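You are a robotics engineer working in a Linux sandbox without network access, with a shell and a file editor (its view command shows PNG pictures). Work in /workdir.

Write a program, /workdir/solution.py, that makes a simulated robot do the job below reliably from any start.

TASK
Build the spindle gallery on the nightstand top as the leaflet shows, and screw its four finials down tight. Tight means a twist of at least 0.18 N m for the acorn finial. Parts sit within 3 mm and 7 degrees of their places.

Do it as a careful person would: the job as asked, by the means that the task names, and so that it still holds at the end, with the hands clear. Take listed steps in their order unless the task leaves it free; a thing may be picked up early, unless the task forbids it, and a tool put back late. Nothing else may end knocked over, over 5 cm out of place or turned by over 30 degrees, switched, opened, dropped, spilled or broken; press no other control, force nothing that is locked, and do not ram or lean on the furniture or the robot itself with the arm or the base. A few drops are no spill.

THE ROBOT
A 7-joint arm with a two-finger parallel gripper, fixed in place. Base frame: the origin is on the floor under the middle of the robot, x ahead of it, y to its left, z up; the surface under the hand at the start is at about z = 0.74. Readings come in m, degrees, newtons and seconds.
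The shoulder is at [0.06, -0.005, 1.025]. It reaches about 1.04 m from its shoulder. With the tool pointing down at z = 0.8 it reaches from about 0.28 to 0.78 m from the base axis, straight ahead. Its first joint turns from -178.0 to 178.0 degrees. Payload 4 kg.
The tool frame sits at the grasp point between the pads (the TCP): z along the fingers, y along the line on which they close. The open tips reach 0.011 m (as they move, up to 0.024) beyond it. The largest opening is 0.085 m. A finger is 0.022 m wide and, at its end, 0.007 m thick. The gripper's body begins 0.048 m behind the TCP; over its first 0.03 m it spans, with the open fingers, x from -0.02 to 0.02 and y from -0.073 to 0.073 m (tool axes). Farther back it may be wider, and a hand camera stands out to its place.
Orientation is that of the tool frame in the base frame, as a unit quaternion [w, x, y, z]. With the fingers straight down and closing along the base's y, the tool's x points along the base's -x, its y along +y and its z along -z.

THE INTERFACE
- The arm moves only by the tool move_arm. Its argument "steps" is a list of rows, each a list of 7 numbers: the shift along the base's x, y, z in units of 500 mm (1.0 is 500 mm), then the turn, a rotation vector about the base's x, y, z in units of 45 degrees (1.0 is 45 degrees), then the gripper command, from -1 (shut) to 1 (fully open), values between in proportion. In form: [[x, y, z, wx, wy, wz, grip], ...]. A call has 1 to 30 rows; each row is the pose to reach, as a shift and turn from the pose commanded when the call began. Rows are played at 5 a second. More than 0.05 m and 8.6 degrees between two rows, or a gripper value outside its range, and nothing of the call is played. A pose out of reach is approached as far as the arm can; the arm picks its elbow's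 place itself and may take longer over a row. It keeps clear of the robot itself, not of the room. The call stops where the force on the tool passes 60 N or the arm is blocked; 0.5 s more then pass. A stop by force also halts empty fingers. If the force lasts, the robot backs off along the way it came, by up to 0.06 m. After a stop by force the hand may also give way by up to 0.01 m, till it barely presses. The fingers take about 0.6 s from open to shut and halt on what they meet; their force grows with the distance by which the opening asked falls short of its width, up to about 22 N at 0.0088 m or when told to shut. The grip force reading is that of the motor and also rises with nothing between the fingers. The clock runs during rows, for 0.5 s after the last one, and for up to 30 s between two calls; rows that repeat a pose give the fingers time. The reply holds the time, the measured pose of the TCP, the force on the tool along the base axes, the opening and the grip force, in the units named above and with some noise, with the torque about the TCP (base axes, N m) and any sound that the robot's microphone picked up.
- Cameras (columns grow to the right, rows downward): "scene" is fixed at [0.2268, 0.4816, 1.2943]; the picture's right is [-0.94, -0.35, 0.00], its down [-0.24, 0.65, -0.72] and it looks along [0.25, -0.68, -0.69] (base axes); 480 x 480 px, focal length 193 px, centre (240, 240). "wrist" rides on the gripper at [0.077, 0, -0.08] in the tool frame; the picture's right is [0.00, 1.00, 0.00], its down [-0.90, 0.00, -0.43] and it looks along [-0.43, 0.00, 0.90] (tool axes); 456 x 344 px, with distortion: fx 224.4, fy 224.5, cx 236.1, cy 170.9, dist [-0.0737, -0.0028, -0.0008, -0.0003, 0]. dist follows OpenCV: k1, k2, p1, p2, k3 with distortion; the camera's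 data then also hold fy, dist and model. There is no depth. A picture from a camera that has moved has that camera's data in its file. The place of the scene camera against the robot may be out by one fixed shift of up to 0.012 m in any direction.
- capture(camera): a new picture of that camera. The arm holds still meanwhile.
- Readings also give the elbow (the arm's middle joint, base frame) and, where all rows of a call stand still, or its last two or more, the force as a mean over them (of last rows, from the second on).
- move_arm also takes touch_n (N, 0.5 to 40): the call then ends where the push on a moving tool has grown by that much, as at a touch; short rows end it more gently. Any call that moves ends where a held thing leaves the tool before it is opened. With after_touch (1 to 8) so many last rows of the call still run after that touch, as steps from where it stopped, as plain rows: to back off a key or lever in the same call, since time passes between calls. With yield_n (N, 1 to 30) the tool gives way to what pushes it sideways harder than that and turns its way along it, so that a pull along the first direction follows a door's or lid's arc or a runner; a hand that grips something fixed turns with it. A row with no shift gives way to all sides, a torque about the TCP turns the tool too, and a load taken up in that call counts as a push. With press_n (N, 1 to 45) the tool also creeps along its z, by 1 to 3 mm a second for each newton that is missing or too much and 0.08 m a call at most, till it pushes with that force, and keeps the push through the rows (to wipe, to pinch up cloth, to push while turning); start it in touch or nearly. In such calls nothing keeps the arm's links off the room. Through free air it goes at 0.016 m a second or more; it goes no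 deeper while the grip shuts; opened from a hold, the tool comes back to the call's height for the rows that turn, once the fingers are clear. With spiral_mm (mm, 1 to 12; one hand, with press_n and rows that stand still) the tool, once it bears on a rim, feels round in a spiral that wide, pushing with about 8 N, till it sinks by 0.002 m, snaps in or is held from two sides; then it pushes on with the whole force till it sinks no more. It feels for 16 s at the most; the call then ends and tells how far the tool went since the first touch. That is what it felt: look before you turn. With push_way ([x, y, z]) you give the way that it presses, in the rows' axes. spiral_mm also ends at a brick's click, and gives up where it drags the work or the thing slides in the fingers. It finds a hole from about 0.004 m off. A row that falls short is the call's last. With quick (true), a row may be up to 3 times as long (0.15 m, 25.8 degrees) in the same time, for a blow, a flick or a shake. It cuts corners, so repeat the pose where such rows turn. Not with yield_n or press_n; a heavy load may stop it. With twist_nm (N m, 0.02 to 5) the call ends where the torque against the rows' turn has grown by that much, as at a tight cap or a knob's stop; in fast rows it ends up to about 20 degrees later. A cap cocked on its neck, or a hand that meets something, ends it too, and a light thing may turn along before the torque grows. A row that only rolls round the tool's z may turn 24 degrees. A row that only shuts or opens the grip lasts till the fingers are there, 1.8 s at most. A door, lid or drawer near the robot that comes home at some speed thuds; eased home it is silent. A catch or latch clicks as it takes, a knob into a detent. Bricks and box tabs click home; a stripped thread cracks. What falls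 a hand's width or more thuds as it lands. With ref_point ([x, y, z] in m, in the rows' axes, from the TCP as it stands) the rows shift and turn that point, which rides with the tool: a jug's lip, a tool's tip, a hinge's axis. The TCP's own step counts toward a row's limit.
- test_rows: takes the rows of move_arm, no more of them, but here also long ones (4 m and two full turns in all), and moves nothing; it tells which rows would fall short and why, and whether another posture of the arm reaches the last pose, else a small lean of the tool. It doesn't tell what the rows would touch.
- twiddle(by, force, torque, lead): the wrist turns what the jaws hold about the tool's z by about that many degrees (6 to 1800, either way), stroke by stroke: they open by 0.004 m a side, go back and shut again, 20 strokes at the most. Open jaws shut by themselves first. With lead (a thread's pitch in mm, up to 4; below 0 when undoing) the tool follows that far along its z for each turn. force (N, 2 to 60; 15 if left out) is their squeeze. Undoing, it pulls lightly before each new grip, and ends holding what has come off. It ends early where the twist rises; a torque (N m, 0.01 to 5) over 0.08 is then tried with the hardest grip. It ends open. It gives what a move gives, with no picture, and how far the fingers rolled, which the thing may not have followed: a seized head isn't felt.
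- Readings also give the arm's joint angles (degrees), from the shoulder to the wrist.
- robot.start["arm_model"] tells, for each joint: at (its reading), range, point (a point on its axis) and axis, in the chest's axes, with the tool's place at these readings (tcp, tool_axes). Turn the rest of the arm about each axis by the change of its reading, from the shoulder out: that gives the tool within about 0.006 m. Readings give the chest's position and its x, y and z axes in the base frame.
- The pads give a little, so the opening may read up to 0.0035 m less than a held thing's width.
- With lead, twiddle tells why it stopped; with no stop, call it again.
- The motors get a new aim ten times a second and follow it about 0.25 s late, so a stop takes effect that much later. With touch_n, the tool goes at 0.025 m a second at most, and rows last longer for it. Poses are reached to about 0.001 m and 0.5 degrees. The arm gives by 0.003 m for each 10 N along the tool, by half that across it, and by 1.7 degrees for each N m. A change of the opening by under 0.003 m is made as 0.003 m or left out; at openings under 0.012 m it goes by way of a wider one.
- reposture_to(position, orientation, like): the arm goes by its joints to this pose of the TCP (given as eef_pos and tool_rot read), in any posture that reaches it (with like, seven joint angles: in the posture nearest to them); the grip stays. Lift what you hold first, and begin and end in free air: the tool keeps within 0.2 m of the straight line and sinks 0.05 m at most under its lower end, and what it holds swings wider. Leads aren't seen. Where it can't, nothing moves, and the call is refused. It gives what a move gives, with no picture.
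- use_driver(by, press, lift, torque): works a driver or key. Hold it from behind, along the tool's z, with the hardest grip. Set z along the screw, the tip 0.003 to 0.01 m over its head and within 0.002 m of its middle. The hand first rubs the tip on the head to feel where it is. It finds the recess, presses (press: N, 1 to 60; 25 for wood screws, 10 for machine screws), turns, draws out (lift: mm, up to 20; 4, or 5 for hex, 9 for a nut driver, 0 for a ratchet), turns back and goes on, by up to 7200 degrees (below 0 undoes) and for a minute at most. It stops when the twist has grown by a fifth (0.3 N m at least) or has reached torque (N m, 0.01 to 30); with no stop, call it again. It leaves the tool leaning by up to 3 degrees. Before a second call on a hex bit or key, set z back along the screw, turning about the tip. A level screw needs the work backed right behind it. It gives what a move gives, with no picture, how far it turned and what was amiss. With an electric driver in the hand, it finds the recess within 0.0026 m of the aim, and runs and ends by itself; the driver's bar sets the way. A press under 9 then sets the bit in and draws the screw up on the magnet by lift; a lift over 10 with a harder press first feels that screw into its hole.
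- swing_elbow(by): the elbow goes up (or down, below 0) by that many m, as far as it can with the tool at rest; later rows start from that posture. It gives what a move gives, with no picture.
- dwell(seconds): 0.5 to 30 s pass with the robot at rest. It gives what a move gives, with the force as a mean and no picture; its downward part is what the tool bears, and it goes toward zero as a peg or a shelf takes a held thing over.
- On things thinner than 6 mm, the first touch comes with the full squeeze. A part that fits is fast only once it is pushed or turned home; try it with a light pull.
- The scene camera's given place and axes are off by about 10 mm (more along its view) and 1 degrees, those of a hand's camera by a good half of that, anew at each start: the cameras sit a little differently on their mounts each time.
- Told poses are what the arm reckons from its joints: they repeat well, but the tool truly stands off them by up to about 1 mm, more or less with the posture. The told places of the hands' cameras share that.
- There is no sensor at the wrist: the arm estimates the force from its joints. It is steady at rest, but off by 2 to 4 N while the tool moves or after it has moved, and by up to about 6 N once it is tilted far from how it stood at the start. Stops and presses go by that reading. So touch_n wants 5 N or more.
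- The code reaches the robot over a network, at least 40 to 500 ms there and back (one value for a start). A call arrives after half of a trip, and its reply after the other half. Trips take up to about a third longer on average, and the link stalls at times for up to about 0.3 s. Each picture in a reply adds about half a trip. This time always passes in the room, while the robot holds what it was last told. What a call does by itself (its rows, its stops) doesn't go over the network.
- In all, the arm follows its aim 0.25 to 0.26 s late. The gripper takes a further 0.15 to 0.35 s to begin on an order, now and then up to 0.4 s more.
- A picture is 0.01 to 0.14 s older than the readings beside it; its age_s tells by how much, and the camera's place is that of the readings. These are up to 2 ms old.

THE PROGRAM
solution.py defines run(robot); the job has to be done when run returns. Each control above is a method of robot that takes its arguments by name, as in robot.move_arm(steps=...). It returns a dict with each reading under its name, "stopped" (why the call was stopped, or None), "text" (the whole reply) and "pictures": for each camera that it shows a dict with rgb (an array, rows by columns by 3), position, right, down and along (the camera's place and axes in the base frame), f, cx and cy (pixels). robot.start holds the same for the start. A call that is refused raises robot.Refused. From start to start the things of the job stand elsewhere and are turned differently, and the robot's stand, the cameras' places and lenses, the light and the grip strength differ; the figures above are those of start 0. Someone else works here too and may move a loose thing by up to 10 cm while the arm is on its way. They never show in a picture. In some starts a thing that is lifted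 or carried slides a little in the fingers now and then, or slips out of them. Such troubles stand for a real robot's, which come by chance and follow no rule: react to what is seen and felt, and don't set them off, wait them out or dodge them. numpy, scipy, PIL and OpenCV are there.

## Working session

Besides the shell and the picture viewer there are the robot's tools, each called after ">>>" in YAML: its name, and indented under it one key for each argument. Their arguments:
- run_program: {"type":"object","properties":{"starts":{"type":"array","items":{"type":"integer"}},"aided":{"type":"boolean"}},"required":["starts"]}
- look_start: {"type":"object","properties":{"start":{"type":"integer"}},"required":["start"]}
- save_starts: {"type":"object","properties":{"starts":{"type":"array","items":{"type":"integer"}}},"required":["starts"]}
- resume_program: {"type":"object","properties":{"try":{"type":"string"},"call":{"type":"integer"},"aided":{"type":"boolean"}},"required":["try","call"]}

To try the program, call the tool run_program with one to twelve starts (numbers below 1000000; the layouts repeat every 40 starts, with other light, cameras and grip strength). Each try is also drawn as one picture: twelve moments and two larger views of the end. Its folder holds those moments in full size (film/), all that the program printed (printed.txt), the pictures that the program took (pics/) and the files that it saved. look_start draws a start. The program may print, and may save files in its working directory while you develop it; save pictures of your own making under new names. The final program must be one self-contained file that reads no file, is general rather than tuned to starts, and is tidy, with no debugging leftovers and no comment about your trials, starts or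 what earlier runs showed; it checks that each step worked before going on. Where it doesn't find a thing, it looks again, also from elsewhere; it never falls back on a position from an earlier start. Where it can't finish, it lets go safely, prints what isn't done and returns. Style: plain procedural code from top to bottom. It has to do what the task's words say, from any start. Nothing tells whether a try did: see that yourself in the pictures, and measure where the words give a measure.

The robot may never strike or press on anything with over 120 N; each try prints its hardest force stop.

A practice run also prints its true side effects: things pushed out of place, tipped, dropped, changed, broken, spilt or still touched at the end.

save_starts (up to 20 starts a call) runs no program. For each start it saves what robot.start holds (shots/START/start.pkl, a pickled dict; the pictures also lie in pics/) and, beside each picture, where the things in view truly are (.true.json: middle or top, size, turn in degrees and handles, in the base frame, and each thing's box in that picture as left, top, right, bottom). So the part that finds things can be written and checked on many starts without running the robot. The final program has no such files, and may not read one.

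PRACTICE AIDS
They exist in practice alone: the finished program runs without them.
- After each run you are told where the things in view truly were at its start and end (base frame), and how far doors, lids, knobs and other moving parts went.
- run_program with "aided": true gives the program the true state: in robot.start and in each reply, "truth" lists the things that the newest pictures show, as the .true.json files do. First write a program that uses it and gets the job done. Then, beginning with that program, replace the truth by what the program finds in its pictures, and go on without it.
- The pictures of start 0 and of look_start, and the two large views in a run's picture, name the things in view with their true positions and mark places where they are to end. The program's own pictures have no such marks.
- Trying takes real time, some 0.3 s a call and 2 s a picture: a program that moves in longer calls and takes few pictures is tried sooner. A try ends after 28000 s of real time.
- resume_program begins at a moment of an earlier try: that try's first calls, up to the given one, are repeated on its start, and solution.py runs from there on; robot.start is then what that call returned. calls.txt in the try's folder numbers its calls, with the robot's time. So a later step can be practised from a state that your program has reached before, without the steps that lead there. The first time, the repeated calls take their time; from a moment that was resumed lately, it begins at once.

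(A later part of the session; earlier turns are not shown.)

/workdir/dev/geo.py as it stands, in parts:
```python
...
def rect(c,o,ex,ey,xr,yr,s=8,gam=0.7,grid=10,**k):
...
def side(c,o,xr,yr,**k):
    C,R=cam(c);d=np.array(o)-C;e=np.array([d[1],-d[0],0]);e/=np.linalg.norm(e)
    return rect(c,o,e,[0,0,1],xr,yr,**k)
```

>>> run_program:
  starts: [1,5,10,25,3,6,11,12]
  aided: true

```text
start 1: the program ran to its end; ended at 70 s after 38 calls; force stops 0; side effects: none; picture: runs/015_start1/film.png
truly, at the start (base frame, m): nightstand top middle [0.302, 0.55, 0.787], turned -40.0 degrees; corner post middle [0.456, 0.224, 0.765], turned -20.0 degrees; corner post middle [0.35, 0.26, 0.765], turned 54.0 degrees; corner post middle [0.486, 0.289, 0.765], turned 31.0 degrees; corner post middle [0.592, 0.184, 0.765], turned -163.0 degrees; turned spindle middle [0.018, 0.682, 0.783], turned -45.0 degrees; turned spindle middle [0.049, 0.651, 0.783], turned -45.0 degrees; turned spindle middle [0.081, 0.619, 0.783], turned -45.0 degrees; turned spindle middle [0.049, 0.714, 0.783], turned -45.0 degrees; turned spindle middle [0.081, 0.682, 0.783], turned -45.0 degrees; turned spindle middle [0.113, 0.651, 0.783], turned -45.0 degrees; turned spindle middle [0.081, 0.746, 0.783], turned -45.0 degrees; turned spindle middle [0.113, 0.714, 0.783], turned -45.0 degrees; turned spindle middle [0.145, 0.682, 0.783], turned -45.0 degrees; long rail middle [0.233, 0.407, 0.748], turned -41.0 degrees; short rail middle [0.561, 0.413, 0.748], turned -155.0 degrees
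truly, at the end (base frame, m): nightstand top middle [0.302, 0.55, 0.787], turned -40.0 degrees; corner post middle [0.456, 0.224, 0.765], turned -20.0 degrees; corner post middle [0.35, 0.26, 0.765], turned 54.0 degrees; corner post middle [0.486, 0.289, 0.765], turned 31.0 degrees; corner post middle [0.592, 0.184, 0.765], turned -163.0 degrees; turned spindle middle [0.018, 0.682, 0.783], turned -45.0 degrees; turned spindle middle [0.049, 0.651, 0.783], turned -45.0 degrees; turned spindle middle [0.081, 0.619, 0.783], turned -45.0 degrees; turned spindle middle [0.049, 0.714, 0.783], turned -45.0 degrees; turned spindle middle [0.081, 0.682, 0.783], turned -45.0 degrees; turned spindle middle [0.113, 0.651, 0.783], turned -45.0 degrees; turned spindle middle [0.081, 0.746, 0.783], turned -45.0 degrees; turned spindle middle [0.113, 0.714, 0.783], turned -45.0 degrees; turned spindle middle [0.145, 0.682, 0.783], turned -45.0 degrees; long rail middle [0.233, 0.407, 0.748], turned -41.0 degrees; short rail middle [0.561, 0.413, 0.748], turned -155.0 degrees

start 5: the program ran to its end; ended at 62 s after 38 calls; force stops 0; side effects: none; picture: runs/015_start5/film.png
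truly, at the start (base frame, m): nightstand top middle [0.429, 0.506, 0.787], turned -40.0 degrees; corner post middle [0.467, 0.244, 0.765], turned 173.0 degrees; corner post middle [0.873, 0.336, 0.765], turned 161.0 degrees; corner post middle [0.674, 0.421, 0.765], turned 134.0 degrees; corner post middle [0.616, 0.177, 0.765], turned 109.0 degrees; turned spindle middle [0.123, 0.647, 0.783], turned -45.0 degrees; turned spindle middle [0.155, 0.615, 0.783], turned -45.0 degrees; turned spindle middle [0.187, 0.583, 0.783], turned -45.0 degrees; turned spindle middle [0.155, 0.679, 0.783], turned -45.0 degrees; turned spindle middle [0.187, 0.647, 0.783], turned -45.0 degrees; turned spindle middle [0.219, 0.615, 0.783], turned -45.0 degrees; turned spindle middle [0.187, 0.711, 0.783], turned -45.0 degrees; turned spindle middle [0.219, 0.679, 0.783], turned -45.0 degrees; turned spindle middle [0.251, 0.647, 0.783], turned -45.0 degrees; long rail middle [0.32, 0.403, 0.748], turned 132.0 degrees; short rail middle [0.58, 0.355, 0.748], turned 41.0 degrees
truly, at the end (base frame, m): nightstand top middle [0.429, 0.506, 0.787], turned -40.0 degrees; corner post middle [0.467, 0.244, 0.765], turned 173.0 degrees; corner post middle [0.873, 0.336, 0.765], turned 161.0 degrees; corner post middle [0.674, 0.421, 0.765], turned 134.0 degrees; corner post middle [0.616, 0.177, 0.765], turned 109.0 degrees; turned spindle middle [0.123, 0.647, 0.783], turned -45.0 degrees; turned spindle middle [0.155, 0.615, 0.783], turned -45.0 degrees; turned spindle middle [0.187, 0.583, 0.783], turned -45.0 degrees; turned spindle middle [0.155, 0.679, 0.783], turned -45.0 degrees; turned spindle middle [0.187, 0.647, 0.783], turned -45.0 degrees; turned spindle middle [0.219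, 0.615, 0.783], turned -45.0 degrees; turned spindle middle [0.187, 0.711, 0.783], turned -45.0 degrees; turned spindle middle [0.219, 0.679, 0.783], turned -45.0 degrees; turned spindle middle [0.251, 0.647, 0.783], turned -45.0 degrees; long rail middle [0.32, 0.403, 0.748], turned 132.0 degrees; short rail middle [0.58, 0.355, 0.748], turned 41.0 degrees

start 10: the program ran to its end; ended at 74 s after 42 calls; force stops 0; side effects: none; picture: runs/015_start10/film.png
truly, at the start (base frame, m): nightstand top middle [0.484, 0.146, 0.787], turned -91.0 degrees; corner post middle [0.449, -0.039, 0.765], turned 164.0 degrees; corner post middle [0.321, 0.099, 0.765], turned -43.0 degrees; corner post middle [0.603, -0.165, 0.765], turned 18.0 degrees; corner post middle [0.389, -0.046, 0.765], turned -141.0 degrees; turned spindle middle [0.395, 0.47, 0.783], turned -90.0 degrees; turned spindle middle [0.395, 0.425, 0.783], turned -90.0 degrees; turned spindle middle [0.395, 0.38, 0.783], turned -90.0 degrees; turned spindle middle [0.44, 0.47, 0.783], turned -90.0 degrees; turned spindle middle [0.44, 0.425, 0.783], turned -90.0 degrees; turned spindle middle [0.44, 0.38, 0.783], turned -90.0 degrees; turned spindle middle [0.485, 0.47, 0.783], turned -90.0 degrees; turned spindle middle [0.485, 0.425, 0.783], turned -90.0 degrees; turned spindle middle [0.485, 0.38, 0.783], turned -90.0 degrees; long rail middle [0.362, 0.15, 0.748], turned -90.0 degrees; short rail middle [0.511, -0.089, 0.748], turned -180.0 degrees
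truly, at the end (base frame, m): nightstand top middle [0.484, 0.146, 0.787], turned -91.0 degrees; corner post middle [0.449, -0.039, 0.765], turned 164.0 degrees; corner post middle [0.321, 0.099, 0.765], turned -43.0 degrees; corner post middle [0.603, -0.165, 0.765], turned 18.0 degrees; corner post middle [0.389, -0.046, 0.765], turned -141.0 degrees; turned spindle middle [0.395, 0.47, 0.783], turned -90.0 degrees; turned spindle middle [0.395, 0.425, 0.783], turned -90.0 degrees; turned spindle middle [0.395, 0.38, 0.783], turned -90.0 degrees; turned spindle middle [0.44, 0.47, 0.783], turned -90.0 degrees; turned spindle middle [0.44, 0.425, 0.783], turned -90.0 degrees; turned spindle middle [0.44, 0.38, 0.783], turned -90.0 degrees; turned spindle middle [0.485, 0.47, 0.783], turned -90.0 degrees; turned spindle middle [0.485, 0.425, 0.783], turned -90.0 degrees; turned spindle middle [0.485, 0.38, 0.783], turned -90.0 degrees; long rail middle [0.362, 0.15, 0.748], turned -90.0 degrees; short rail middle [0.511, -0.089, 0.748], turned -180.0 degrees

start 25: the program ran to its end; ended at 74 s after 44 calls; force stops 0; side effects: none; picture: runs/015_start25/film.png
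truly, at the start (base frame, m): nightstand top middle [0.556, 0.216, 0.787], turned 95.0 degrees; corner post middle [0.6, -0.318, 0.765], turned -10.0 degrees; corner post middle [0.532, -0.044, 0.765], turned 75.0 degrees; corner post middle [0.57, -0.102, 0.765], turned -85.0 degrees; corner post middle [0.387, -0.049, 0.765], turned 170.0 degrees; turned spindle middle [0.395, 0.52, 0.783], turned -90.0 degrees; turned spindle middle [0.395, 0.475, 0.783], turned -90.0 degrees; turned spindle middle [0.395, 0.43, 0.783], turned -90.0 degrees; turned spindle middle [0.44, 0.52, 0.783], turned -90.0 degrees; turned spindle middle [0.44, 0.475, 0.783], turned -90.0 degrees; turned spindle middle [0.44, 0.43, 0.783], turned -90.0 degrees; turned spindle middle [0.485, 0.52, 0.783], turned -90.0 degrees; turned spindle middle [0.485, 0.475, 0.783], turned -90.0 degrees; turned spindle middle [0.485, 0.43, 0.783], turned -90.0 degrees; long rail middle [0.355, 0.235, 0.748], turned -90.0 degrees; short rail middle [0.481, 0.007, 0.748], turned 8.0 degrees
truly, at the end (base frame, m): nightstand top middle [0.556, 0.216, 0.787], turned 95.0 degrees; corner post middle [0.6, -0.318, 0.765], turned -10.0 degrees; corner post middle [0.532, -0.044, 0.765], turned 75.0 degrees; corner post middle [0.57, -0.102, 0.765], turned -85.0 degrees; corner post middle [0.387, -0.049, 0.765], turned 170.0 degrees; turned spindle middle [0.395, 0.52, 0.783], turned -90.0 degrees; turned spindle middle [0.395, 0.475, 0.783], turned -90.0 degrees; turned spindle middle [0.395, 0.43, 0.783], turned -90.0 degrees; turned spindle middle [0.44, 0.52, 0.783], turned -90.0 degrees; turned spindle middle [0.44, 0.475, 0.783], turned -90.0 degrees; turned spindle middle [0.44, 0.43, 0.783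], turned -90.0 degrees; turned spindle middle [0.485, 0.52, 0.783], turned -90.0 degrees; turned spindle middle [0.485, 0.475, 0.783], turned -90.0 degrees; turned spindle middle [0.485, 0.43, 0.783], turned -90.0 degrees; long rail middle [0.355, 0.235, 0.748], turned -90.0 degrees; short rail middle [0.481, 0.007, 0.748], turned 8.0 degrees

start 3: the program ran to its end; ended at 65 s after 38 calls; force stops 0; side effects: none; picture: runs/015_start3/film.png
truly, at the start (base frame, m): nightstand top middle [0.295, 0.553, 0.787], turned -42.0 degrees; corner post middle [0.422, 0.262, 0.765], turned 44.0 degrees; corner post middle [0.594, 0.457, 0.765], turned 145.0 degrees; corner post middle [0.511, 0.186, 0.765], turned 25.0 degrees; corner post middle [0.385, 0.313, 0.765], turned -179.0 degrees; turned spindle middle [0.017, 0.682, 0.783], turned -45.0 degrees; turned spindle middle [0.049, 0.651, 0.783], turned -45.0 degrees; turned spindle middle [0.081, 0.619, 0.783], turned -45.0 degrees; turned spindle middle [0.049, 0.714, 0.783], turned -45.0 degrees; turned spindle middle [0.081, 0.682, 0.783], turned -45.0 degrees; turned spindle middle [0.113, 0.651, 0.783], turned -45.0 degrees; turned spindle middle [0.081, 0.746, 0.783], turned -45.0 degrees; turned spindle middle [0.113, 0.714, 0.783], turned -45.0 degrees; turned spindle middle [0.145, 0.682, 0.783], turned -45.0 degrees; long rail middle [0.22, 0.433, 0.748], turned -45.0 degrees; short rail middle [0.498, 0.568, 0.748], turned 118.0 degrees
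truly, at the end (base frame, m): nightstand top middle [0.295, 0.553, 0.787], turned -42.0 degrees; corner post middle [0.422, 0.262, 0.765], turned 44.0 degrees; corner post middle [0.594, 0.457, 0.765], turned 145.0 degrees; corner post middle [0.511, 0.186, 0.765], turned 25.0 degrees; corner post middle [0.385, 0.313, 0.765], turned -179.0 degrees; turned spindle middle [0.017, 0.682, 0.783], turned -45.0 degrees; turned spindle middle [0.049, 0.651, 0.783], turned -45.0 degrees; turned spindle middle [0.081, 0.619, 0.783], turned -45.0 degrees; turned spindle middle [0.049, 0.714, 0.783], turned -45.0 degrees; turned spindle middle [0.081, 0.682, 0.783], turned -45.0 degrees; turned spindle middle [0.113, 0.651, 0.783], turned -45.0 degrees; turned spindle middle [0.081, 0.746, 0.783], turned -45.0 degrees; turned spindle middle [0.113, 0.714, 0.783], turned -45.0 degrees; turned spindle middle [0.145, 0.682, 0.783], turned -45.0 degrees; long rail middle [0.22, 0.433, 0.748], turned -45.0 degrees; short rail middle [0.498, 0.568, 0.748], turned 118.0 degrees

start 6: the program ran to its end; ended at 56 s after 38 calls; force stops 0; side effects: none; picture: runs/015_start6/film.png
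truly, at the start (base frame, m): nightstand top middle [0.433, 0.54, 0.787], turned 145.0 degrees; corner post middle [0.58, 0.109, 0.765], turned 27.0 degrees; corner post middle [0.478, 0.257, 0.765], turned -107.0 degrees; corner post middle [0.76, 0.349, 0.765], turned 109.0 degrees; corner post middle [0.534, 0.17, 0.765], turned -30.0 degrees; turned spindle middle [0.124, 0.647, 0.783], turned -45.0 degrees; turned spindle middle [0.156, 0.615, 0.783], turned -45.0 degrees; turned spindle middle [0.187, 0.583, 0.783], turned -45.0 degrees; turned spindle middle [0.156, 0.679, 0.783], turned -45.0 degrees; turned spindle middle [0.187, 0.647, 0.783], turned -45.0 degrees; turned spindle middle [0.219, 0.615, 0.783], turned -45.0 degrees; turned spindle middle [0.187, 0.711, 0.783], turned -45.0 degrees; turned spindle middle [0.219, 0.679, 0.783], turned -45.0 degrees; turned spindle middle [0.251, 0.647, 0.783], turned -45.0 degrees; long rail middle [0.255, 0.447, 0.748], turned -45.0 degrees; short rail middle [0.616, 0.398, 0.748], turned 58.0 degrees
truly, at the end (base frame, m): nightstand top middle [0.433, 0.54, 0.787], turned 145.0 degrees; corner post middle [0.58, 0.109, 0.765], turned 27.0 degrees; corner post middle [0.478, 0.257, 0.765], turned -107.0 degrees; corner post middle [0.76, 0.349, 0.765], turned 109.0 degrees; corner post middle [0.534, 0.17, 0.765], turned -30.0 degrees; turned spindle middle [0.124, 0.647, 0.783], turned -45.0 degrees; turned spindle middle [0.156, 0.615, 0.783], turned -45.0 degrees; turned spindle middle [0.187, 0.583, 0.783], turned -45.0 degrees; turned spindle middle [0.156, 0.679, 0.783], turned -45.0 degrees; turned spindle middle [0.187, 0.647, 0.783], turned -45.0 degrees; turned spindle middle [0.219,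 0.615, 0.783], turned -45.0 degrees; turned spindle middle [0.187, 0.711, 0.783], turned -45.0 degrees; turned spindle middle [0.219, 0.679, 0.783], turned -45.0 degrees; turned spindle middle [0.251, 0.647, 0.783], turned -45.0 degrees; long rail middle [0.255, 0.447, 0.748], turned -45.0 degrees; short rail middle [0.616, 0.398, 0.748], turned 58.0 degrees

start 11: the program ran to its end; ended at 78 s after 43 calls; force stops 0; side effects: none; picture: runs/015_start11/film.png
truly, at the start (base frame, m): nightstand top middle [0.489, 0.084, 0.787], turned -97.0 degrees; corner post middle [0.31, -0.351, 0.765], turned -148.0 degrees; corner post middle [0.599, -0.232, 0.765], turned -39.0 degrees; corner post middle [0.479, -0.424, 0.765], turned 42.0 degrees; corner post middle [0.432, -0.289, 0.765], turned 115.0 degrees; turned spindle middle [0.345, 0.42, 0.783], turned -90.0 degrees; turned spindle middle [0.345, 0.375, 0.783], turned -90.0 degrees; turned spindle middle [0.345, 0.33, 0.783], turned -90.0 degrees; turned spindle middle [0.39, 0.42, 0.783], turned -90.0 degrees; turned spindle middle [0.39, 0.375, 0.783], turned -90.0 degrees; turned spindle middle [0.39, 0.33, 0.783], turned -90.0 degrees; turned spindle middle [0.435, 0.42, 0.783], turned -90.0 degrees; turned spindle middle [0.435, 0.375, 0.783], turned -90.0 degrees; turned spindle middle [0.435, 0.33, 0.783], turned -90.0 degrees; long rail middle [0.327, 0.14, 0.748], turned -83.0 degrees; short rail middle [0.43, -0.117, 0.748], turned -4.0 degrees
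truly, at the end (base frame, m): nightstand top middle [0.489, 0.084, 0.787], turned -97.0 degrees; corner post middle [0.31, -0.351, 0.765], turned -148.0 degrees; corner post middle [0.599, -0.232, 0.765], turned -39.0 degrees; corner post middle [0.479, -0.424, 0.765], turned 42.0 degrees; corner post middle [0.432, -0.289, 0.765], turned 115.0 degrees; turned spindle middle [0.345, 0.42, 0.783], turned -90.0 degrees; turned spindle middle [0.345, 0.375, 0.783], turned -90.0 degrees; turned spindle middle [0.345, 0.33, 0.783], turned -90.0 degrees; turned spindle middle [0.39, 0.42, 0.783], turned -90.0 degrees; turned spindle middle [0.39, 0.375, 0.783], turned -90.0 degrees; turned spindle middle [0.39, 0.33, 0.783], turned -90.0 degrees; turned spindle middle [0.435, 0.42, 0.783], turned -90.0 degrees; turned spindle middle [0.435, 0.375, 0.783], turned -90.0 degrees; turned spindle middle [0.435, 0.33, 0.783], turned -90.0 degrees; long rail middle [0.327, 0.14, 0.748], turned -83.0 degrees; short rail middle [0.43, -0.117, 0.748], turned -4.0 degrees

start 12: the program ran to its end; ended at 80 s after 43 calls; force stops 0; side effects: none; picture: runs/015_start12/film.png
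truly, at the start (base frame, m): nightstand top middle [0.336, 0.509, 0.787], turned 150.0 degrees; corner post middle [0.346, 0.227, 0.765], turned -132.0 degrees; corner post middle [0.682, 0.339, 0.765], turned -106.0 degrees; corner post middle [0.733, 0.273, 0.765], turned -42.0 degrees; corner post middle [0.422, 0.245, 0.765], turned 111.0 degrees; turned spindle middle [0.017, 0.612, 0.783], turned -45.0 degrees; turned spindle middle [0.049, 0.58, 0.783], turned -45.0 degrees; turned spindle middle [0.081, 0.548, 0.783], turned -45.0 degrees; turned spindle middle [0.049, 0.643, 0.783], turned -45.0 degrees; turned spindle middle [0.081, 0.612, 0.783], turned -45.0 degrees; turned spindle middle [0.113, 0.58, 0.783], turned -45.0 degrees; turned spindle middle [0.081, 0.675, 0.783], turned -45.0 degrees; turned spindle middle [0.113, 0.644, 0.783], turned -45.0 degrees; turned spindle middle [0.145, 0.612, 0.783], turned -45.0 degrees; long rail middle [0.222, 0.379, 0.748], turned -44.0 degrees; short rail middle [0.526, 0.377, 0.748], turned 28.0 degrees
truly, at the end (base frame, m): nightstand top middle [0.336, 0.509, 0.787], turned 150.0 degrees; corner post middle [0.346, 0.227, 0.765], turned -132.0 degrees; corner post middle [0.682, 0.339, 0.765], turned -106.0 degrees; corner post middle [0.733, 0.273, 0.765], turned -42.0 degrees; corner post middle [0.422, 0.245, 0.765], turned 111.0 degrees; turned spindle middle [0.017, 0.612, 0.783], turned -45.0 degrees; turned spindle middle [0.049, 0.58, 0.783], turned -45.0 degrees; turned spindle middle [0.081, 0.548, 0.783], turned -45.0 degrees; turned spindle middle [0.049, 0.643, 0.783], turned -45.0 degrees; turned spindle middle [0.081, 0.612, 0.783], turned -45.0 degrees; turned spindle middle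 [0.113, 0.58, 0.783], turned -45.0 degrees; turned spindle middle [0.081, 0.675, 0.783], turned -45.0 degrees; turned spindle middle [0.113, 0.644, 0.783], turned -45.0 degrees; turned spindle middle [0.145, 0.612, 0.783], turned -45.0 degrees; long rail middle [0.222, 0.379, 0.748], turned -44.0 degrees; short rail middle [0.526, 0.377, 0.748], turned 28.0 degrees
```

```bash
cd /workdir; python3 - <<'E'
import pickle,cv2,numpy as np
L=pickle.load(open('runs/015_start5/log.pkl','rb'))
ims=[]
for l in L[1:]:
    im=l[1]['rgb'][:,:,::-1].copy(); cv2.putText(im,l[0],(3,14),0,0.5,(0,0,255),1); ims.append(im)
while len(ims)%5: ims.append(ims[0]*0)
cv2.imwrite('dev/o.png',cv2.resize(np.vstack([np.hstack(ims[i:i+5]) for i in range(0,len(ims),5)]),None,fx=0.8,fy=0.8,interpolation=cv2.INTER_AREA))
E
```

```text
(no output)
```

View /workdir/dev/o.png

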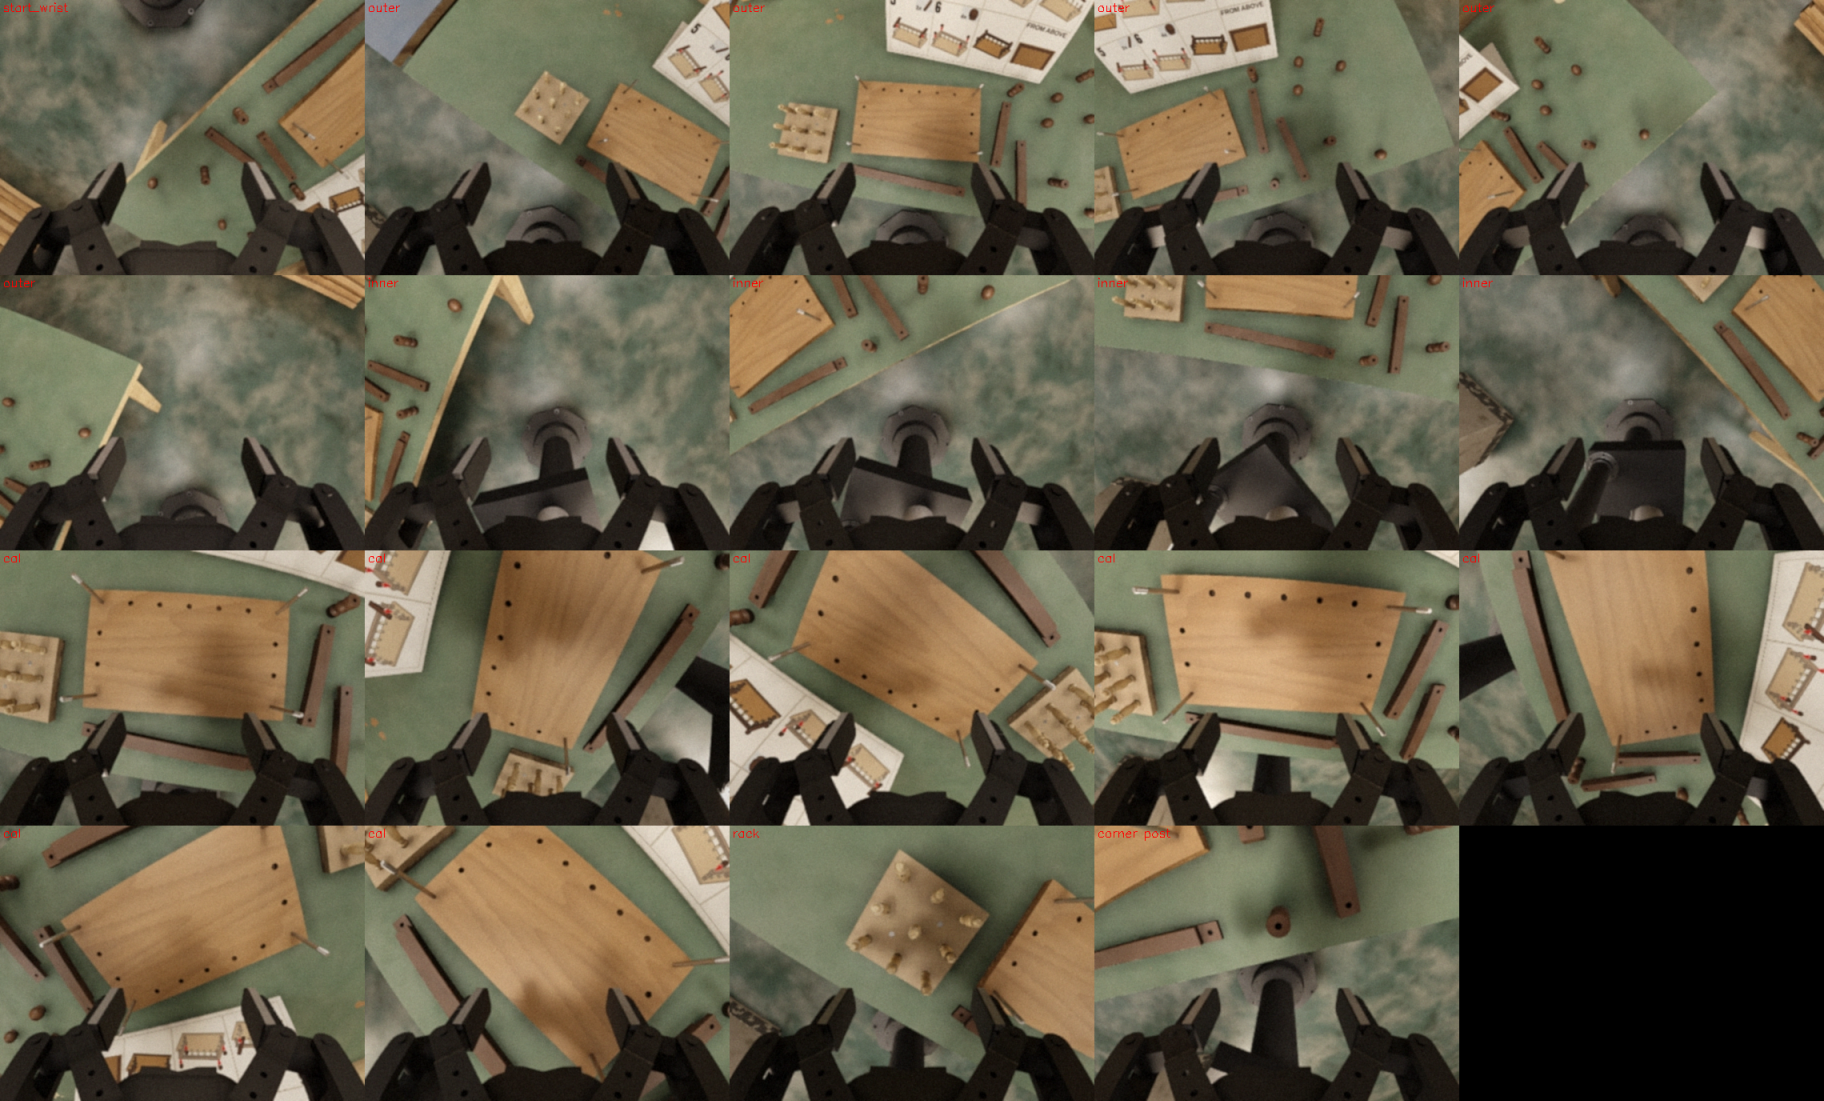

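```bash
cd /workdir; cat > dev/col.py <<'E'
import pickle,cv2,numpy as np,glob
np.set_printoptions(precision=2,suppress=True,linewidth=200)
def lc(rgb):
    l=np.log(cv2.GaussianBlur(rgb.astype('f4'),(0,0),0.8)+6)
    return l[...,0]-l[...,1],l[...,2]-l[...,1],l[...,1]
rows=[]
for s in (1,5,10,25,3,6,11,12):
    L=pickle.load(open(f'runs/015_start{s}/log.pkl','rb')); m=[]
    for l in L[1:]:
        a,b,v=lc(l[1]['rgb']); k=(a+b<np.percentile((a+b)[(a<0.05)],50))&(a<0.05)
        H,x,y=np.histogram2d(a[k],b[k],bins=[np.arange(-.6,.3,.01),np.arange(-.7,.3,.01)]); H=cv2.GaussianBlur(H,(0,0),1.5); i,j=np.unravel_index(H.argmax(),H.shape)
        m.append((x[i],y[j],np.exp(np.median(v[k]))))
    m=np.array(m); print(s,'a',m[:,0]); print('  b',m[:,1]); print('  v',m[:,2].round())
    l=L[3]; a,b,v=lc(l[1]['rgb']); a0,b0=np.median(m[:,:2],axis=0)
    f=lambda x:cv2.applyColorMap(np.clip(x*255,0,255).astype('u1'),cv2.COLORMAP_JET)
    H=np.histogram2d(b.ravel()-b0,a.ravel()-a0,bins=[np.linspace(-.5,.5,231),np.linspace(-.2,.8,231)])[0]
    rows.append(np.hstack([l[1]['rgb'][:230,:,::-1],f((a-a0+.2))[:230],f((b-b0+.5))[:230],f(np.log1p(H)/5)]))
cv2.imwrite('dev/o.png',np.vstack(rows))
E
python3 dev/col.py
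```

```text
1 a [-0.06 -0.06 -0.06 -0.06 -0.06 -0.06 -0.05 -0.05 -0.05 -0.05 -0.06 -0.06 -0.07 -0.06 -0.06 -0.06 -0.06 -0.06 -0.05]
  b [-0.31 -0.31 -0.32 -0.32 -0.32 -0.31 -0.3  -0.3  -0.3  -0.3  -0.32 -0.32 -0.33 -0.31 -0.32 -0.33 -0.32 -0.31 -0.31]
  v [147. 137. 129. 138. 126. 127. 137. 128. 129. 116. 126. 121. 130. 113. 118. 126. 129. 128. 113.]
5 a [-0.07 -0.07 -0.07 -0.07 -0.06 -0.07 -0.07 -0.06 -0.06 -0.07 -0.07 -0.06 -0.07 -0.06 -0.06 -0.07 -0.07 -0.07 -0.06]
  b [-0.25 -0.25 -0.25 -0.25 -0.25 -0.25 -0.25 -0.24 -0.23 -0.23 -0.25 -0.27 -0.26 -0.24 -0.25 -0.27 -0.25 -0.25 -0.24]
  v [112. 126. 132. 121. 129. 118. 116. 118. 117. 104. 120. 108. 115. 125. 107. 112. 119. 118. 115.]
10 a [-0.02 -0.02 -0.02 -0.02 -0.02 -0.02 -0.02 -0.02 -0.02 -0.01 -0.02 -0.02 -0.03 -0.02 -0.02 -0.02 -0.02  0.   -0.03 -0.02]
  b [-0.32 -0.31 -0.31 -0.31 -0.31 -0.3  -0.3  -0.31 -0.31 -0.31 -0.31 -0.32 -0.32 -0.36 -0.32 -0.33 -0.3  -0.35 -0.38 -0.34]
  v [108. 111. 117. 104. 113. 110. 114. 105. 113. 101. 109. 100. 103.  88.  99. 101. 112.  75.  77.  83.]
25 a [ 0.01  0.01  0.01  0.01  0.    0.    0.    0.01  0.01  0.01  0.01  0.01  0.    0.01  0.01  0.    0.    0.01  0.    0.01 -0.01]
  b [-0.3  -0.3  -0.3  -0.31 -0.31 -0.3  -0.3  -0.3  -0.3  -0.31 -0.31 -0.32 -0.32 -0.3  -0.3  -0.32 -0.32 -0.3  -0.31 -0.31 -0.32]
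  v [136. 148. 138. 120. 128. 128. 137. 124. 124. 118. 127. 113. 118. 118. 130. 130. 122. 133.  98. 117.  90.]
3 a [-0.08 -0.09 -0.08 -0.08 -0.09 -0.09 -0.08 -0.08 -0.08 -0.07 -0.08 -0.09 -0.09 -0.07 -0.08 -0.08 -0.07 -0.08 -0.08]
  b [-0.23 -0.23 -0.23 -0.23 -0.22 -0.23 -0.23 -0.22 -0.22 -0.23 -0.23 -0.24 -0.24 -0.22 -0.23 -0.24 -0.25 -0.22 -0.21]
  v [136. 152. 146. 150. 153. 150. 125. 141. 137. 119. 144. 138. 141. 123. 132. 139. 127. 134. 133.]
6 a [-0.14 -0.14 -0.14 -0.14 -0.14 -0.14 -0.14 -0.13 -0.13 -0.08 -0.14 -0.14 -0.14 -0.13 -0.14 -0.14 -0.14 -0.14 -0.13]
  b [-0.23 -0.23 -0.24 -0.23 -0.23 -0.23 -0.24 -0.23 -0.23 -0.14 -0.24 -0.24 -0.24 -0.23 -0.23 -0.25 -0.24 -0.23 -0.23]
  v [112. 128. 135. 135. 121. 110. 107. 116. 114. 117. 115. 117. 114. 119. 109. 121. 121. 131.  99.]
11 a [-0.05 -0.05 -0.04 -0.05 -0.05 -0.05 -0.05 -0.05 -0.05 -0.05 -0.06 -0.05 -0.06 -0.05 -0.05 -0.05 -0.05 -0.05 -0.05 -0.06]
  b [-0.25 -0.24 -0.25 -0.25 -0.26 -0.25 -0.25 -0.25 -0.25 -0.25 -0.26 -0.26 -0.26 -0.25 -0.25 -0.26 -0.25 -0.26 -0.26 -0.28]
  v [155. 166. 162. 139. 140. 166. 159. 151. 150. 161. 173. 130. 140. 148. 143. 149. 154. 146. 125. 118.]
12 a [0.03 0.03 0.03 0.03 0.03 0.03 0.03 0.03 0.03 0.03 0.03 0.03 0.03 0.03 0.03 0.03 0.03 0.03 0.03 0.03 0.03]
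  b [-0.35 -0.35 -0.35 -0.35 -0.35 -0.35 -0.34 -0.35 -0.34 -0.34 -0.35 -0.36 -0.36 -0.35 -0.35 -0.35 -0.35 -0.36 -0.34 -0.38 -0.41]
  v [141. 132. 135. 132. 146. 157. 146. 134. 120. 132. 138. 119. 122. 124. 131. 140. 139. 124. 133. 102. 106.]
```

View /workdir/dev/o.png

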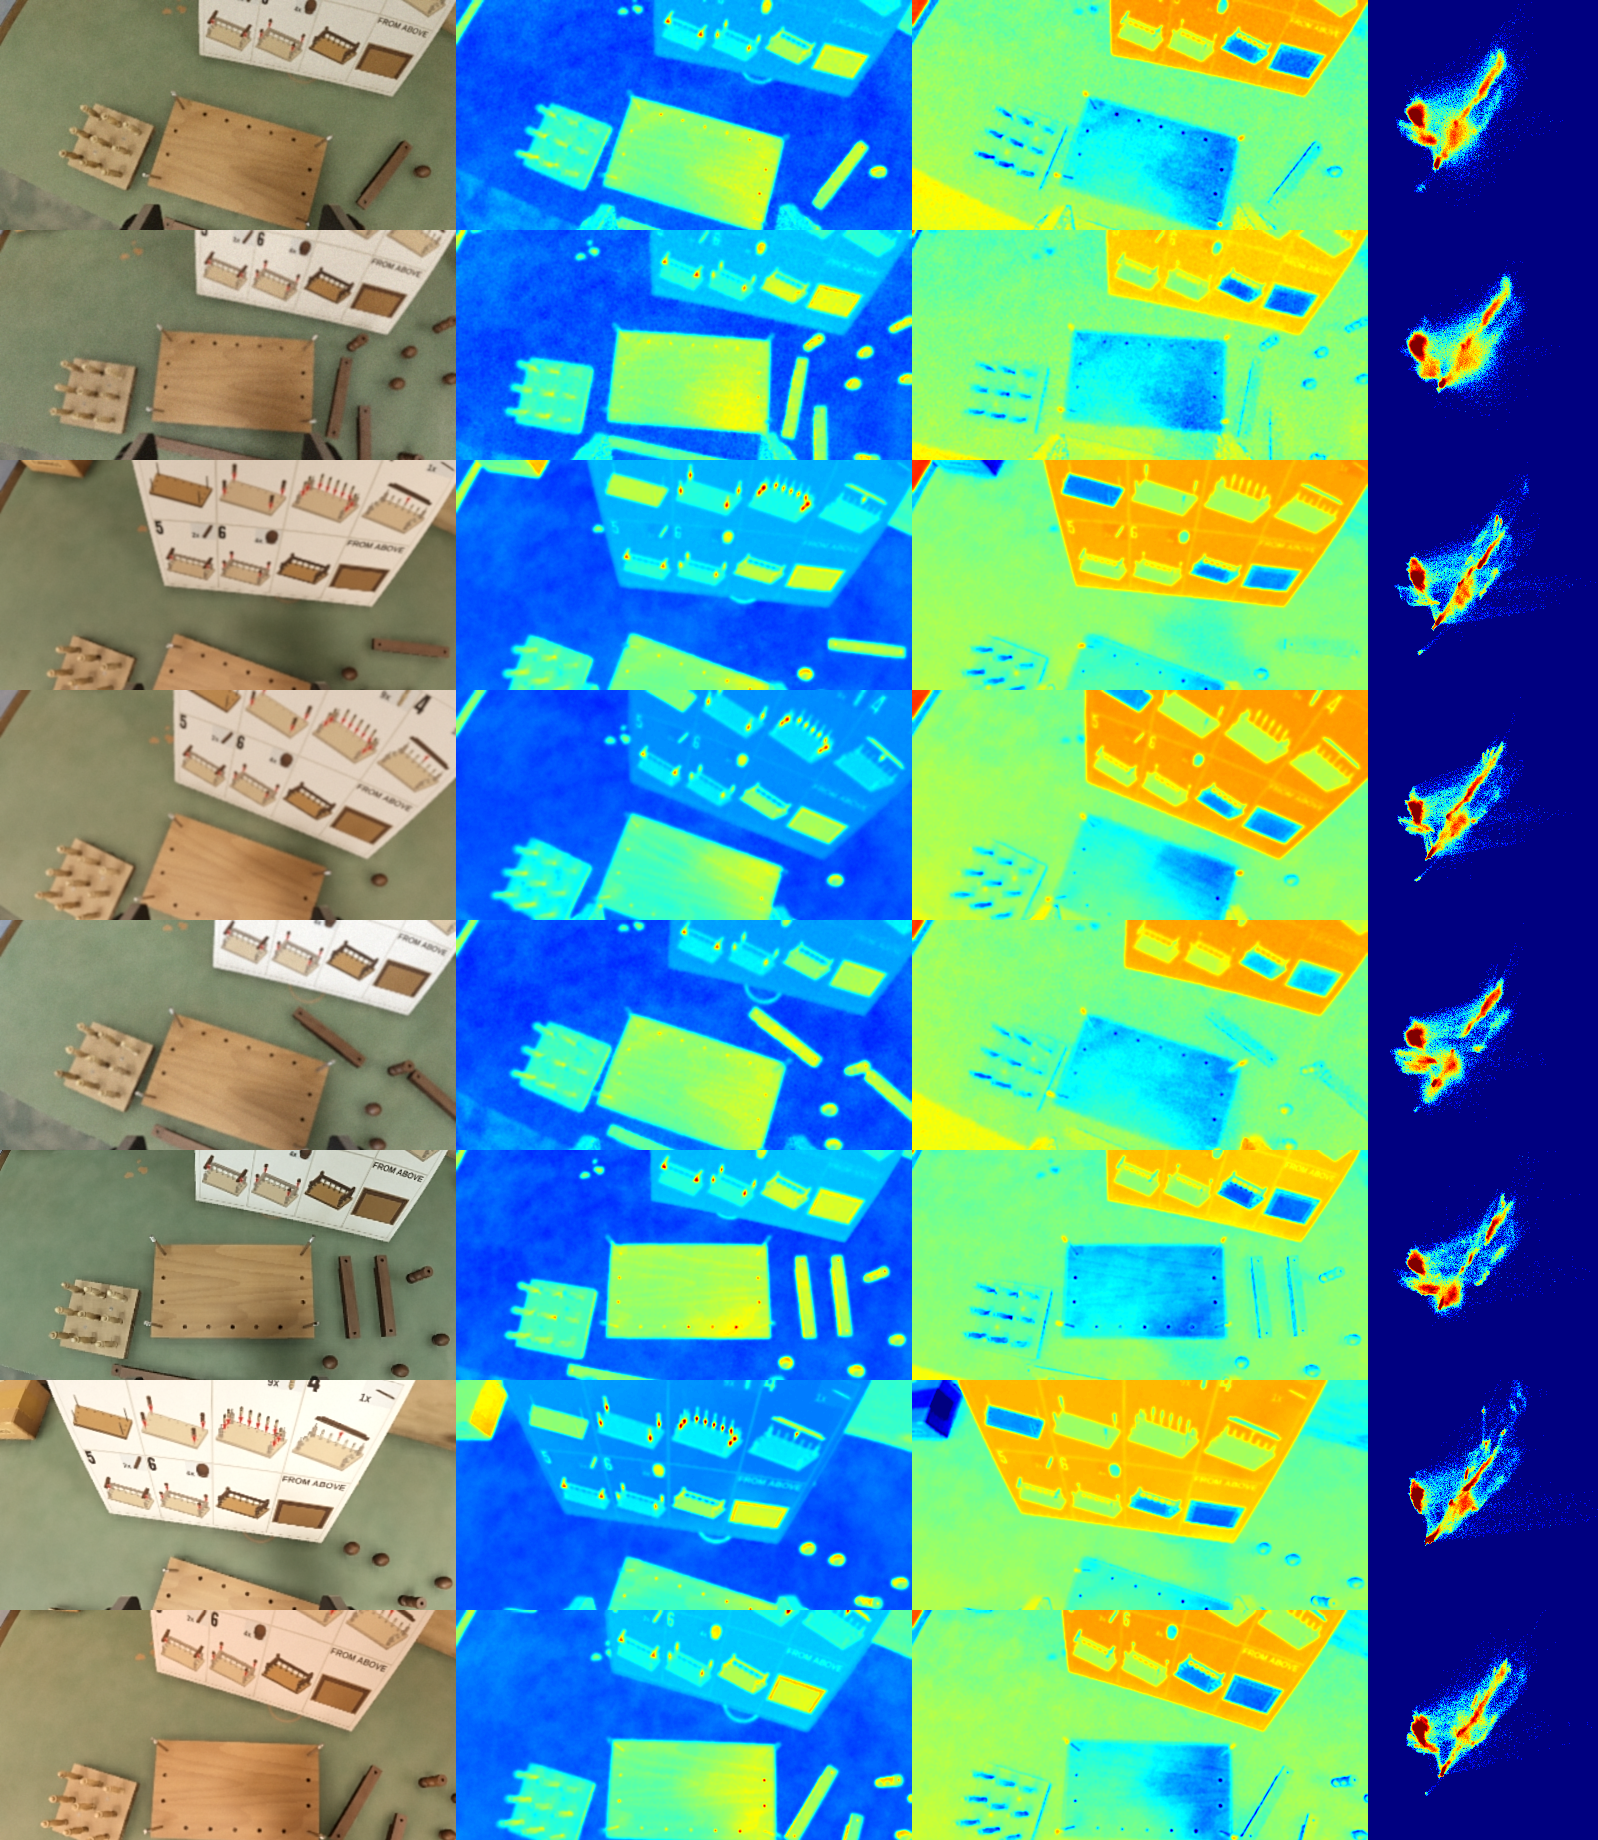

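```bash
cd /workdir; cat > /tmp/v.py <<'E'
import sys; sys.path.insert(0,'dev')
from geo import *
L=pickle.load(open('runs/007_start0/log.pkl','rb'))
print([(l[0],np.round(l[1]['position'],3),np.round(l[1]['along'],2)) for l in L[:13]])
T={(t['name'],tuple(t['centre'])) for l in L for t in l[3]}
print(sorted(T))
E
python3 /tmp/v.py | cut -c1-2500; grep -n "side(\|rect(" -r runs/007_start0/solution.py | head; tail -25 runs/007_start0/solution.py
```

```text
[('post', array([ 0.528, -0.455,  0.869]), array([ 0.  ,  0.82, -0.57])), ('post', array([ 0.527, -0.487,  0.85 ]), array([ 0.  ,  0.87, -0.49])), ('post', array([ 0.529, -0.396,  0.882]), array([-0.  ,  0.43, -0.9 ])), ('post', array([ 0.529, -0.34 ,  0.907]), array([ 0.01,  0.  , -1.  ])), ('rail', array([ 0.499, -0.218,  0.853]), array([-0.  ,  0.77, -0.63])), ('rail', array([ 0.433, -0.224,  0.859]), array([-0.  ,  0.77, -0.64])), ('fin', array([ 0.609, -0.323,  0.84 ]), array([-0.  ,  0.83, -0.56])), ('fin', array([ 0.64 , -0.251,  0.882]), array([-0.22,  0.37, -0.9 ])), ('rod', array([ 0.555, -0.142,  0.895]), array([ 0.  ,  0.87, -0.49])), ('rod', array([ 0.555, -0.081,  0.928]), array([-0.01,  0.43, -0.9 ])), ('spin', array([0.39 , 0.551, 0.874]), array([-0.  , -0.87, -0.49])), ('spin', array([0.39 , 0.496, 0.906]), array([-0.  , -0.58, -0.82])), ('spin', array([0.39 , 0.376, 0.93 ]), array([-0.  , -0.01, -1.  ]))]
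[('corner post', (0.277, -0.248, 0.765)), ('corner post', (0.313, -0.436, 0.765)), ('corner post', (0.319, -0.071, 0.765)), ('corner post', (0.529, -0.34, 0.765)), ('long rail', (0.33, 0.109, 0.748)), ('nightstand top', (0.492, 0.109, 0.787)), ('short rail', (0.433, -0.094, 0.748)), ('turned spindle', (0.345, 0.329, 0.783)), ('turned spindle', (0.345, 0.33, 0.783)), ('turned spindle', (0.345, 0.375, 0.783)), ('turned spindle', (0.345, 0.42, 0.783)), ('turned spindle', (0.39, 0.33, 0.783)), ('turned spindle', (0.39, 0.375, 0.783)), ('turned spindle', (0.39, 0.42, 0.783)), ('turned spindle', (0.435, 0.329, 0.783)), ('turned spindle', (0.435, 0.33, 0.783)), ('turned spindle', (0.435, 0.375, 0.783)), ('turned spindle', (0.435, 0.42, 0.783))]
def repost(p,R,like):
    return take(S['robot'].reposture_to(position=[float(x) for x in p],orientation=R2quat(R),like=like))
def run(robot):
    init(robot); t0=time.time()
    r=repost([0.45,-0.2,1.0],down(-90),[-12,20,0,90,0,70,-90])
    def view(n,t,d,yaw,pi):
        p,R=lookat(t,d,yaw,pi)
        go([*S['p'][:2],0.95]); go([*p[:2],0.95],R); r=go(p,R); print(n,p,err(p,R),r['stopped']); snap(n)
    view('post',[0.529,-0.34,0.79],0.14,-90,-30)
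    view('post',[0.529,-0.34,0.765],0.17,-90,-35)
    view('post',[0.529,-0.34,0.765],0.13,-90,0)
    view('post',[0.529,-0.34,0.765],0.14,-90,25)
    view('rail',[0.50,-0.094,0.75],0.16,-90,-25)
    view('rail',[0.433,-0.094,0.75],0.17,-90,-25)
    view('fin',[0.61,-0.2,0.755],0.15,-90,-30)
    view('fin',[0.61,-0.2,0.755],0.14,-60,0)
    view('rod',[0.555,-0.03,0.83],0.13,-90,-35)
    view('rod',[0.555,-0.03,0.82],0.12,-90,0)
    view('spin',[0.39,0.42,0.80],0.15,90,-35)
    view('spin',[0.39,0.42,0.80],0.13,90,-10)
    view('spin',[0.39,0.375,0.80],0.13,90,25)
    view('lrail',[0.30,0.24,0.75],0.16,140,-15)
    view('leaf',[0.75,0.1,0.8],0.35,-90,-25)
    view('leaf',[0.7,0.1,0.8],0.35,90,-25)
    dump()
```

```bash
cd /workdir; cat > /tmp/v.py <<'E'
import sys; sys.path.insert(0,'dev')
from geo import *
L=pickle.load(open('runs/007_start0/log.pkl','rb'))
a=side(L[1][1],[0.529,-0.3403,0.74],(-20,20),(-10,70),s=8)
b=side(L[6][1],[0.6099,-0.1995,0.74],(-40,20),(-10,70),s=8)
b=side(L[6][1],[0.5906,-0.1995,0.74],(-20,20),(-10,70),s=8)
c=side(L[10][1],[0.39,0.42,0.74],(-20,20),(5,85),s=8)
d=rect(L[12][1],[0.39,0.375,0.758],[1,0,0],[0,1,0],(-80,80),(-80,80),s=4)
cv2.imwrite('dev/o.png',np.hstack([a,b,c,d]))
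E
python3 /tmp/v.py
```

```text
(no output)
```

View /workdir/dev/o.png

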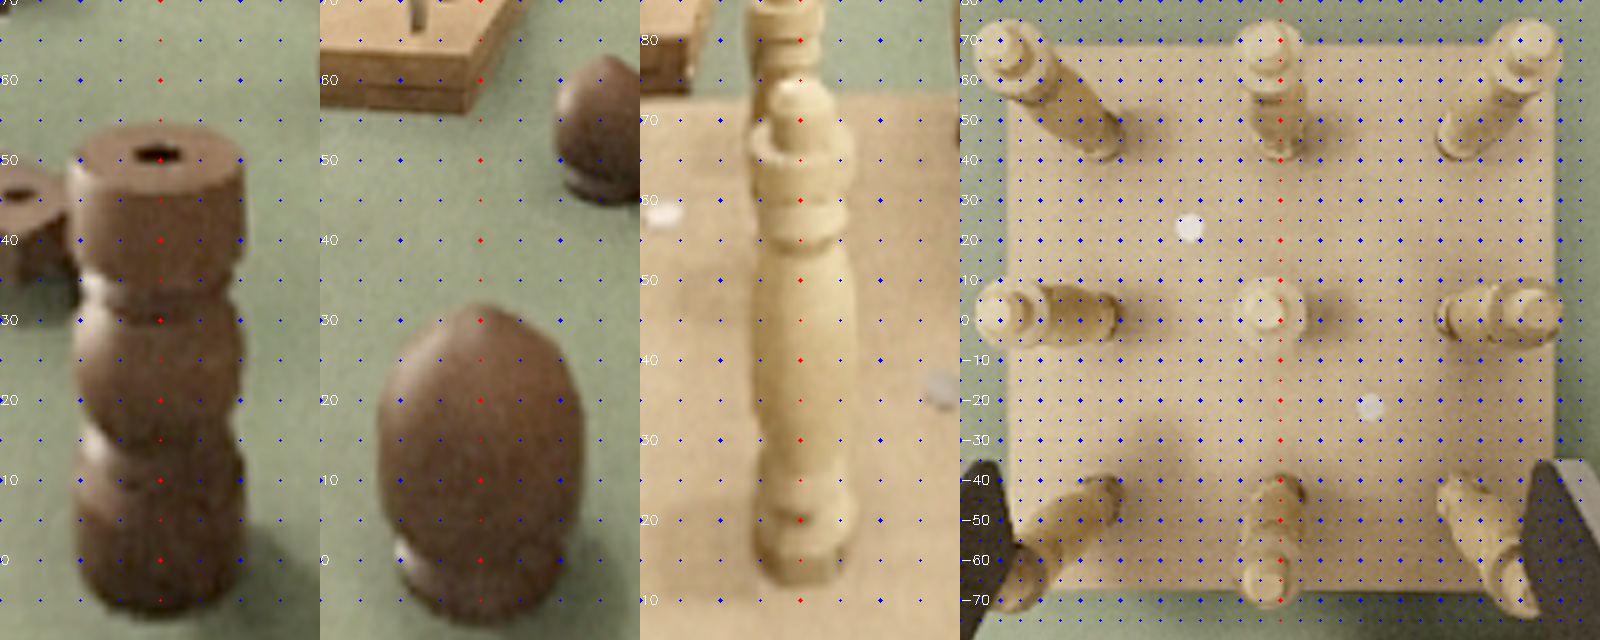

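```bash
cd /workdir; cat > /tmp/v.py <<'E'
import pickle,numpy as np
from scipy.spatial.transform import Rotation as Ro
np.set_printoptions(precision=2,suppress=True,linewidth=200)
for s in (1,5,10,25,3,6,11,12):
    L=pickle.load(open(f'runs/015_start{s}/log.pkl','rb'))[1:]
    Ms=[];A=[];b=[]
    for l in L:
        c,r=l[1],l[2]; q=r['tool_rot'];R=Ro.from_quat([q[1],q[2],q[3],q[0]]).as_matrix()
        Ms.append(R.T@np.c_[c['right'],c['down'],c['along']])
    M=Ro.from_matrix(Ms).mean().as_matrix()
    for l in L:
        c,r=l[1],l[2]; R=np.c_[c['right'],c['down'],c['along']]@M.T
        A.append(np.c_[R,np.eye(3)]); b.append(c['position']-r['eef_pos'])
    A=np.vstack(A);b=np.concatenate(b);x=np.linalg.lstsq(A,b,rcond=None)[0]
    print(s,x*1000,'res',((A@x-b).reshape(-1,3)*1000).std(0),Ro.from_matrix(M).as_euler('ZXY',degrees=True),(Ro.from_matrix(Ms)*Ro.from_matrix(M).inv()).as_rotvec(degrees=True).std(0))
print(((A@x-b).reshape(-1,3)*1000).T)
E
python3 /tmp/v.py
```

```text
1 [ 76.98   0.05 -79.7    0.74  -0.01   1.  ] res [0.23 0.14 0.22] [ 90.06 -25.49  -0.02] [0.13 0.11 0.06]
5 [ 76.55   0.06 -79.2    0.6    0.58   0.64] res [0.28 0.31 0.24] [ 90.08 -25.47   0.01] [0.08 0.07 0.05]
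10 [ 76.81   0.07 -79.47   0.49   0.44   0.96] res [0.2  0.29 0.16] [ 90.01 -25.49   0.01] [0.07 0.06 0.06]
25 [ 76.86   0.06 -79.94   0.31   1.02   0.7 ] res [0.17 0.33 0.21] [ 90.03 -25.47  -0.02] [0.08 0.09 0.05]
3 [ 76.88  -0.03 -79.43  -0.44   0.63   1.1 ] res [0.22 0.22 0.16] [ 90.04 -25.51  -0.  ] [0.1  0.06 0.06]
6 [ 76.91  -0.11 -80.19   0.86  -0.86   0.56] res [0.21 0.15 0.24] [ 90.04 -25.45   0.04] [0.06 0.08 0.04]
11 [ 76.94   0.13 -79.88   0.73  -0.24   0.62] res [0.22 0.21 0.24] [ 90.05 -25.48  -0.02] [0.1  0.09 0.05]
12 [ 77.     0.1  -79.65  -0.12   0.78   0.92] res [0.3  0.19 0.19] [ 90.01 -25.49  -0.  ] [0.09 0.06 0.05]
[[ 0.07 -0.63  0.28  0.31 -0.07 -0.04 -0.11  0.02 -0.5  -0.71 -0.02  0.33 -0.02  0.05  0.29  0.07  0.55 -0.12  0.08  0.    0.16]
 [ 0.08 -0.07 -0.22 -0.21 -0.01  0.2  -0.13  0.14 -0.02  0.07  0.15 -0.12 -0.1  -0.35  0.24  0.1   0.5  -0.22 -0.03  0.07 -0.07]
 [ 0.07 -0.07 -0.04 -0.1   0.06 -0.13  0.22  0.06 -0.14 -0.1   0.31 -0.27 -0.2   0.17  0.16 -0.4  -0.15  0.07  0.31 -0.06  0.23]]
```

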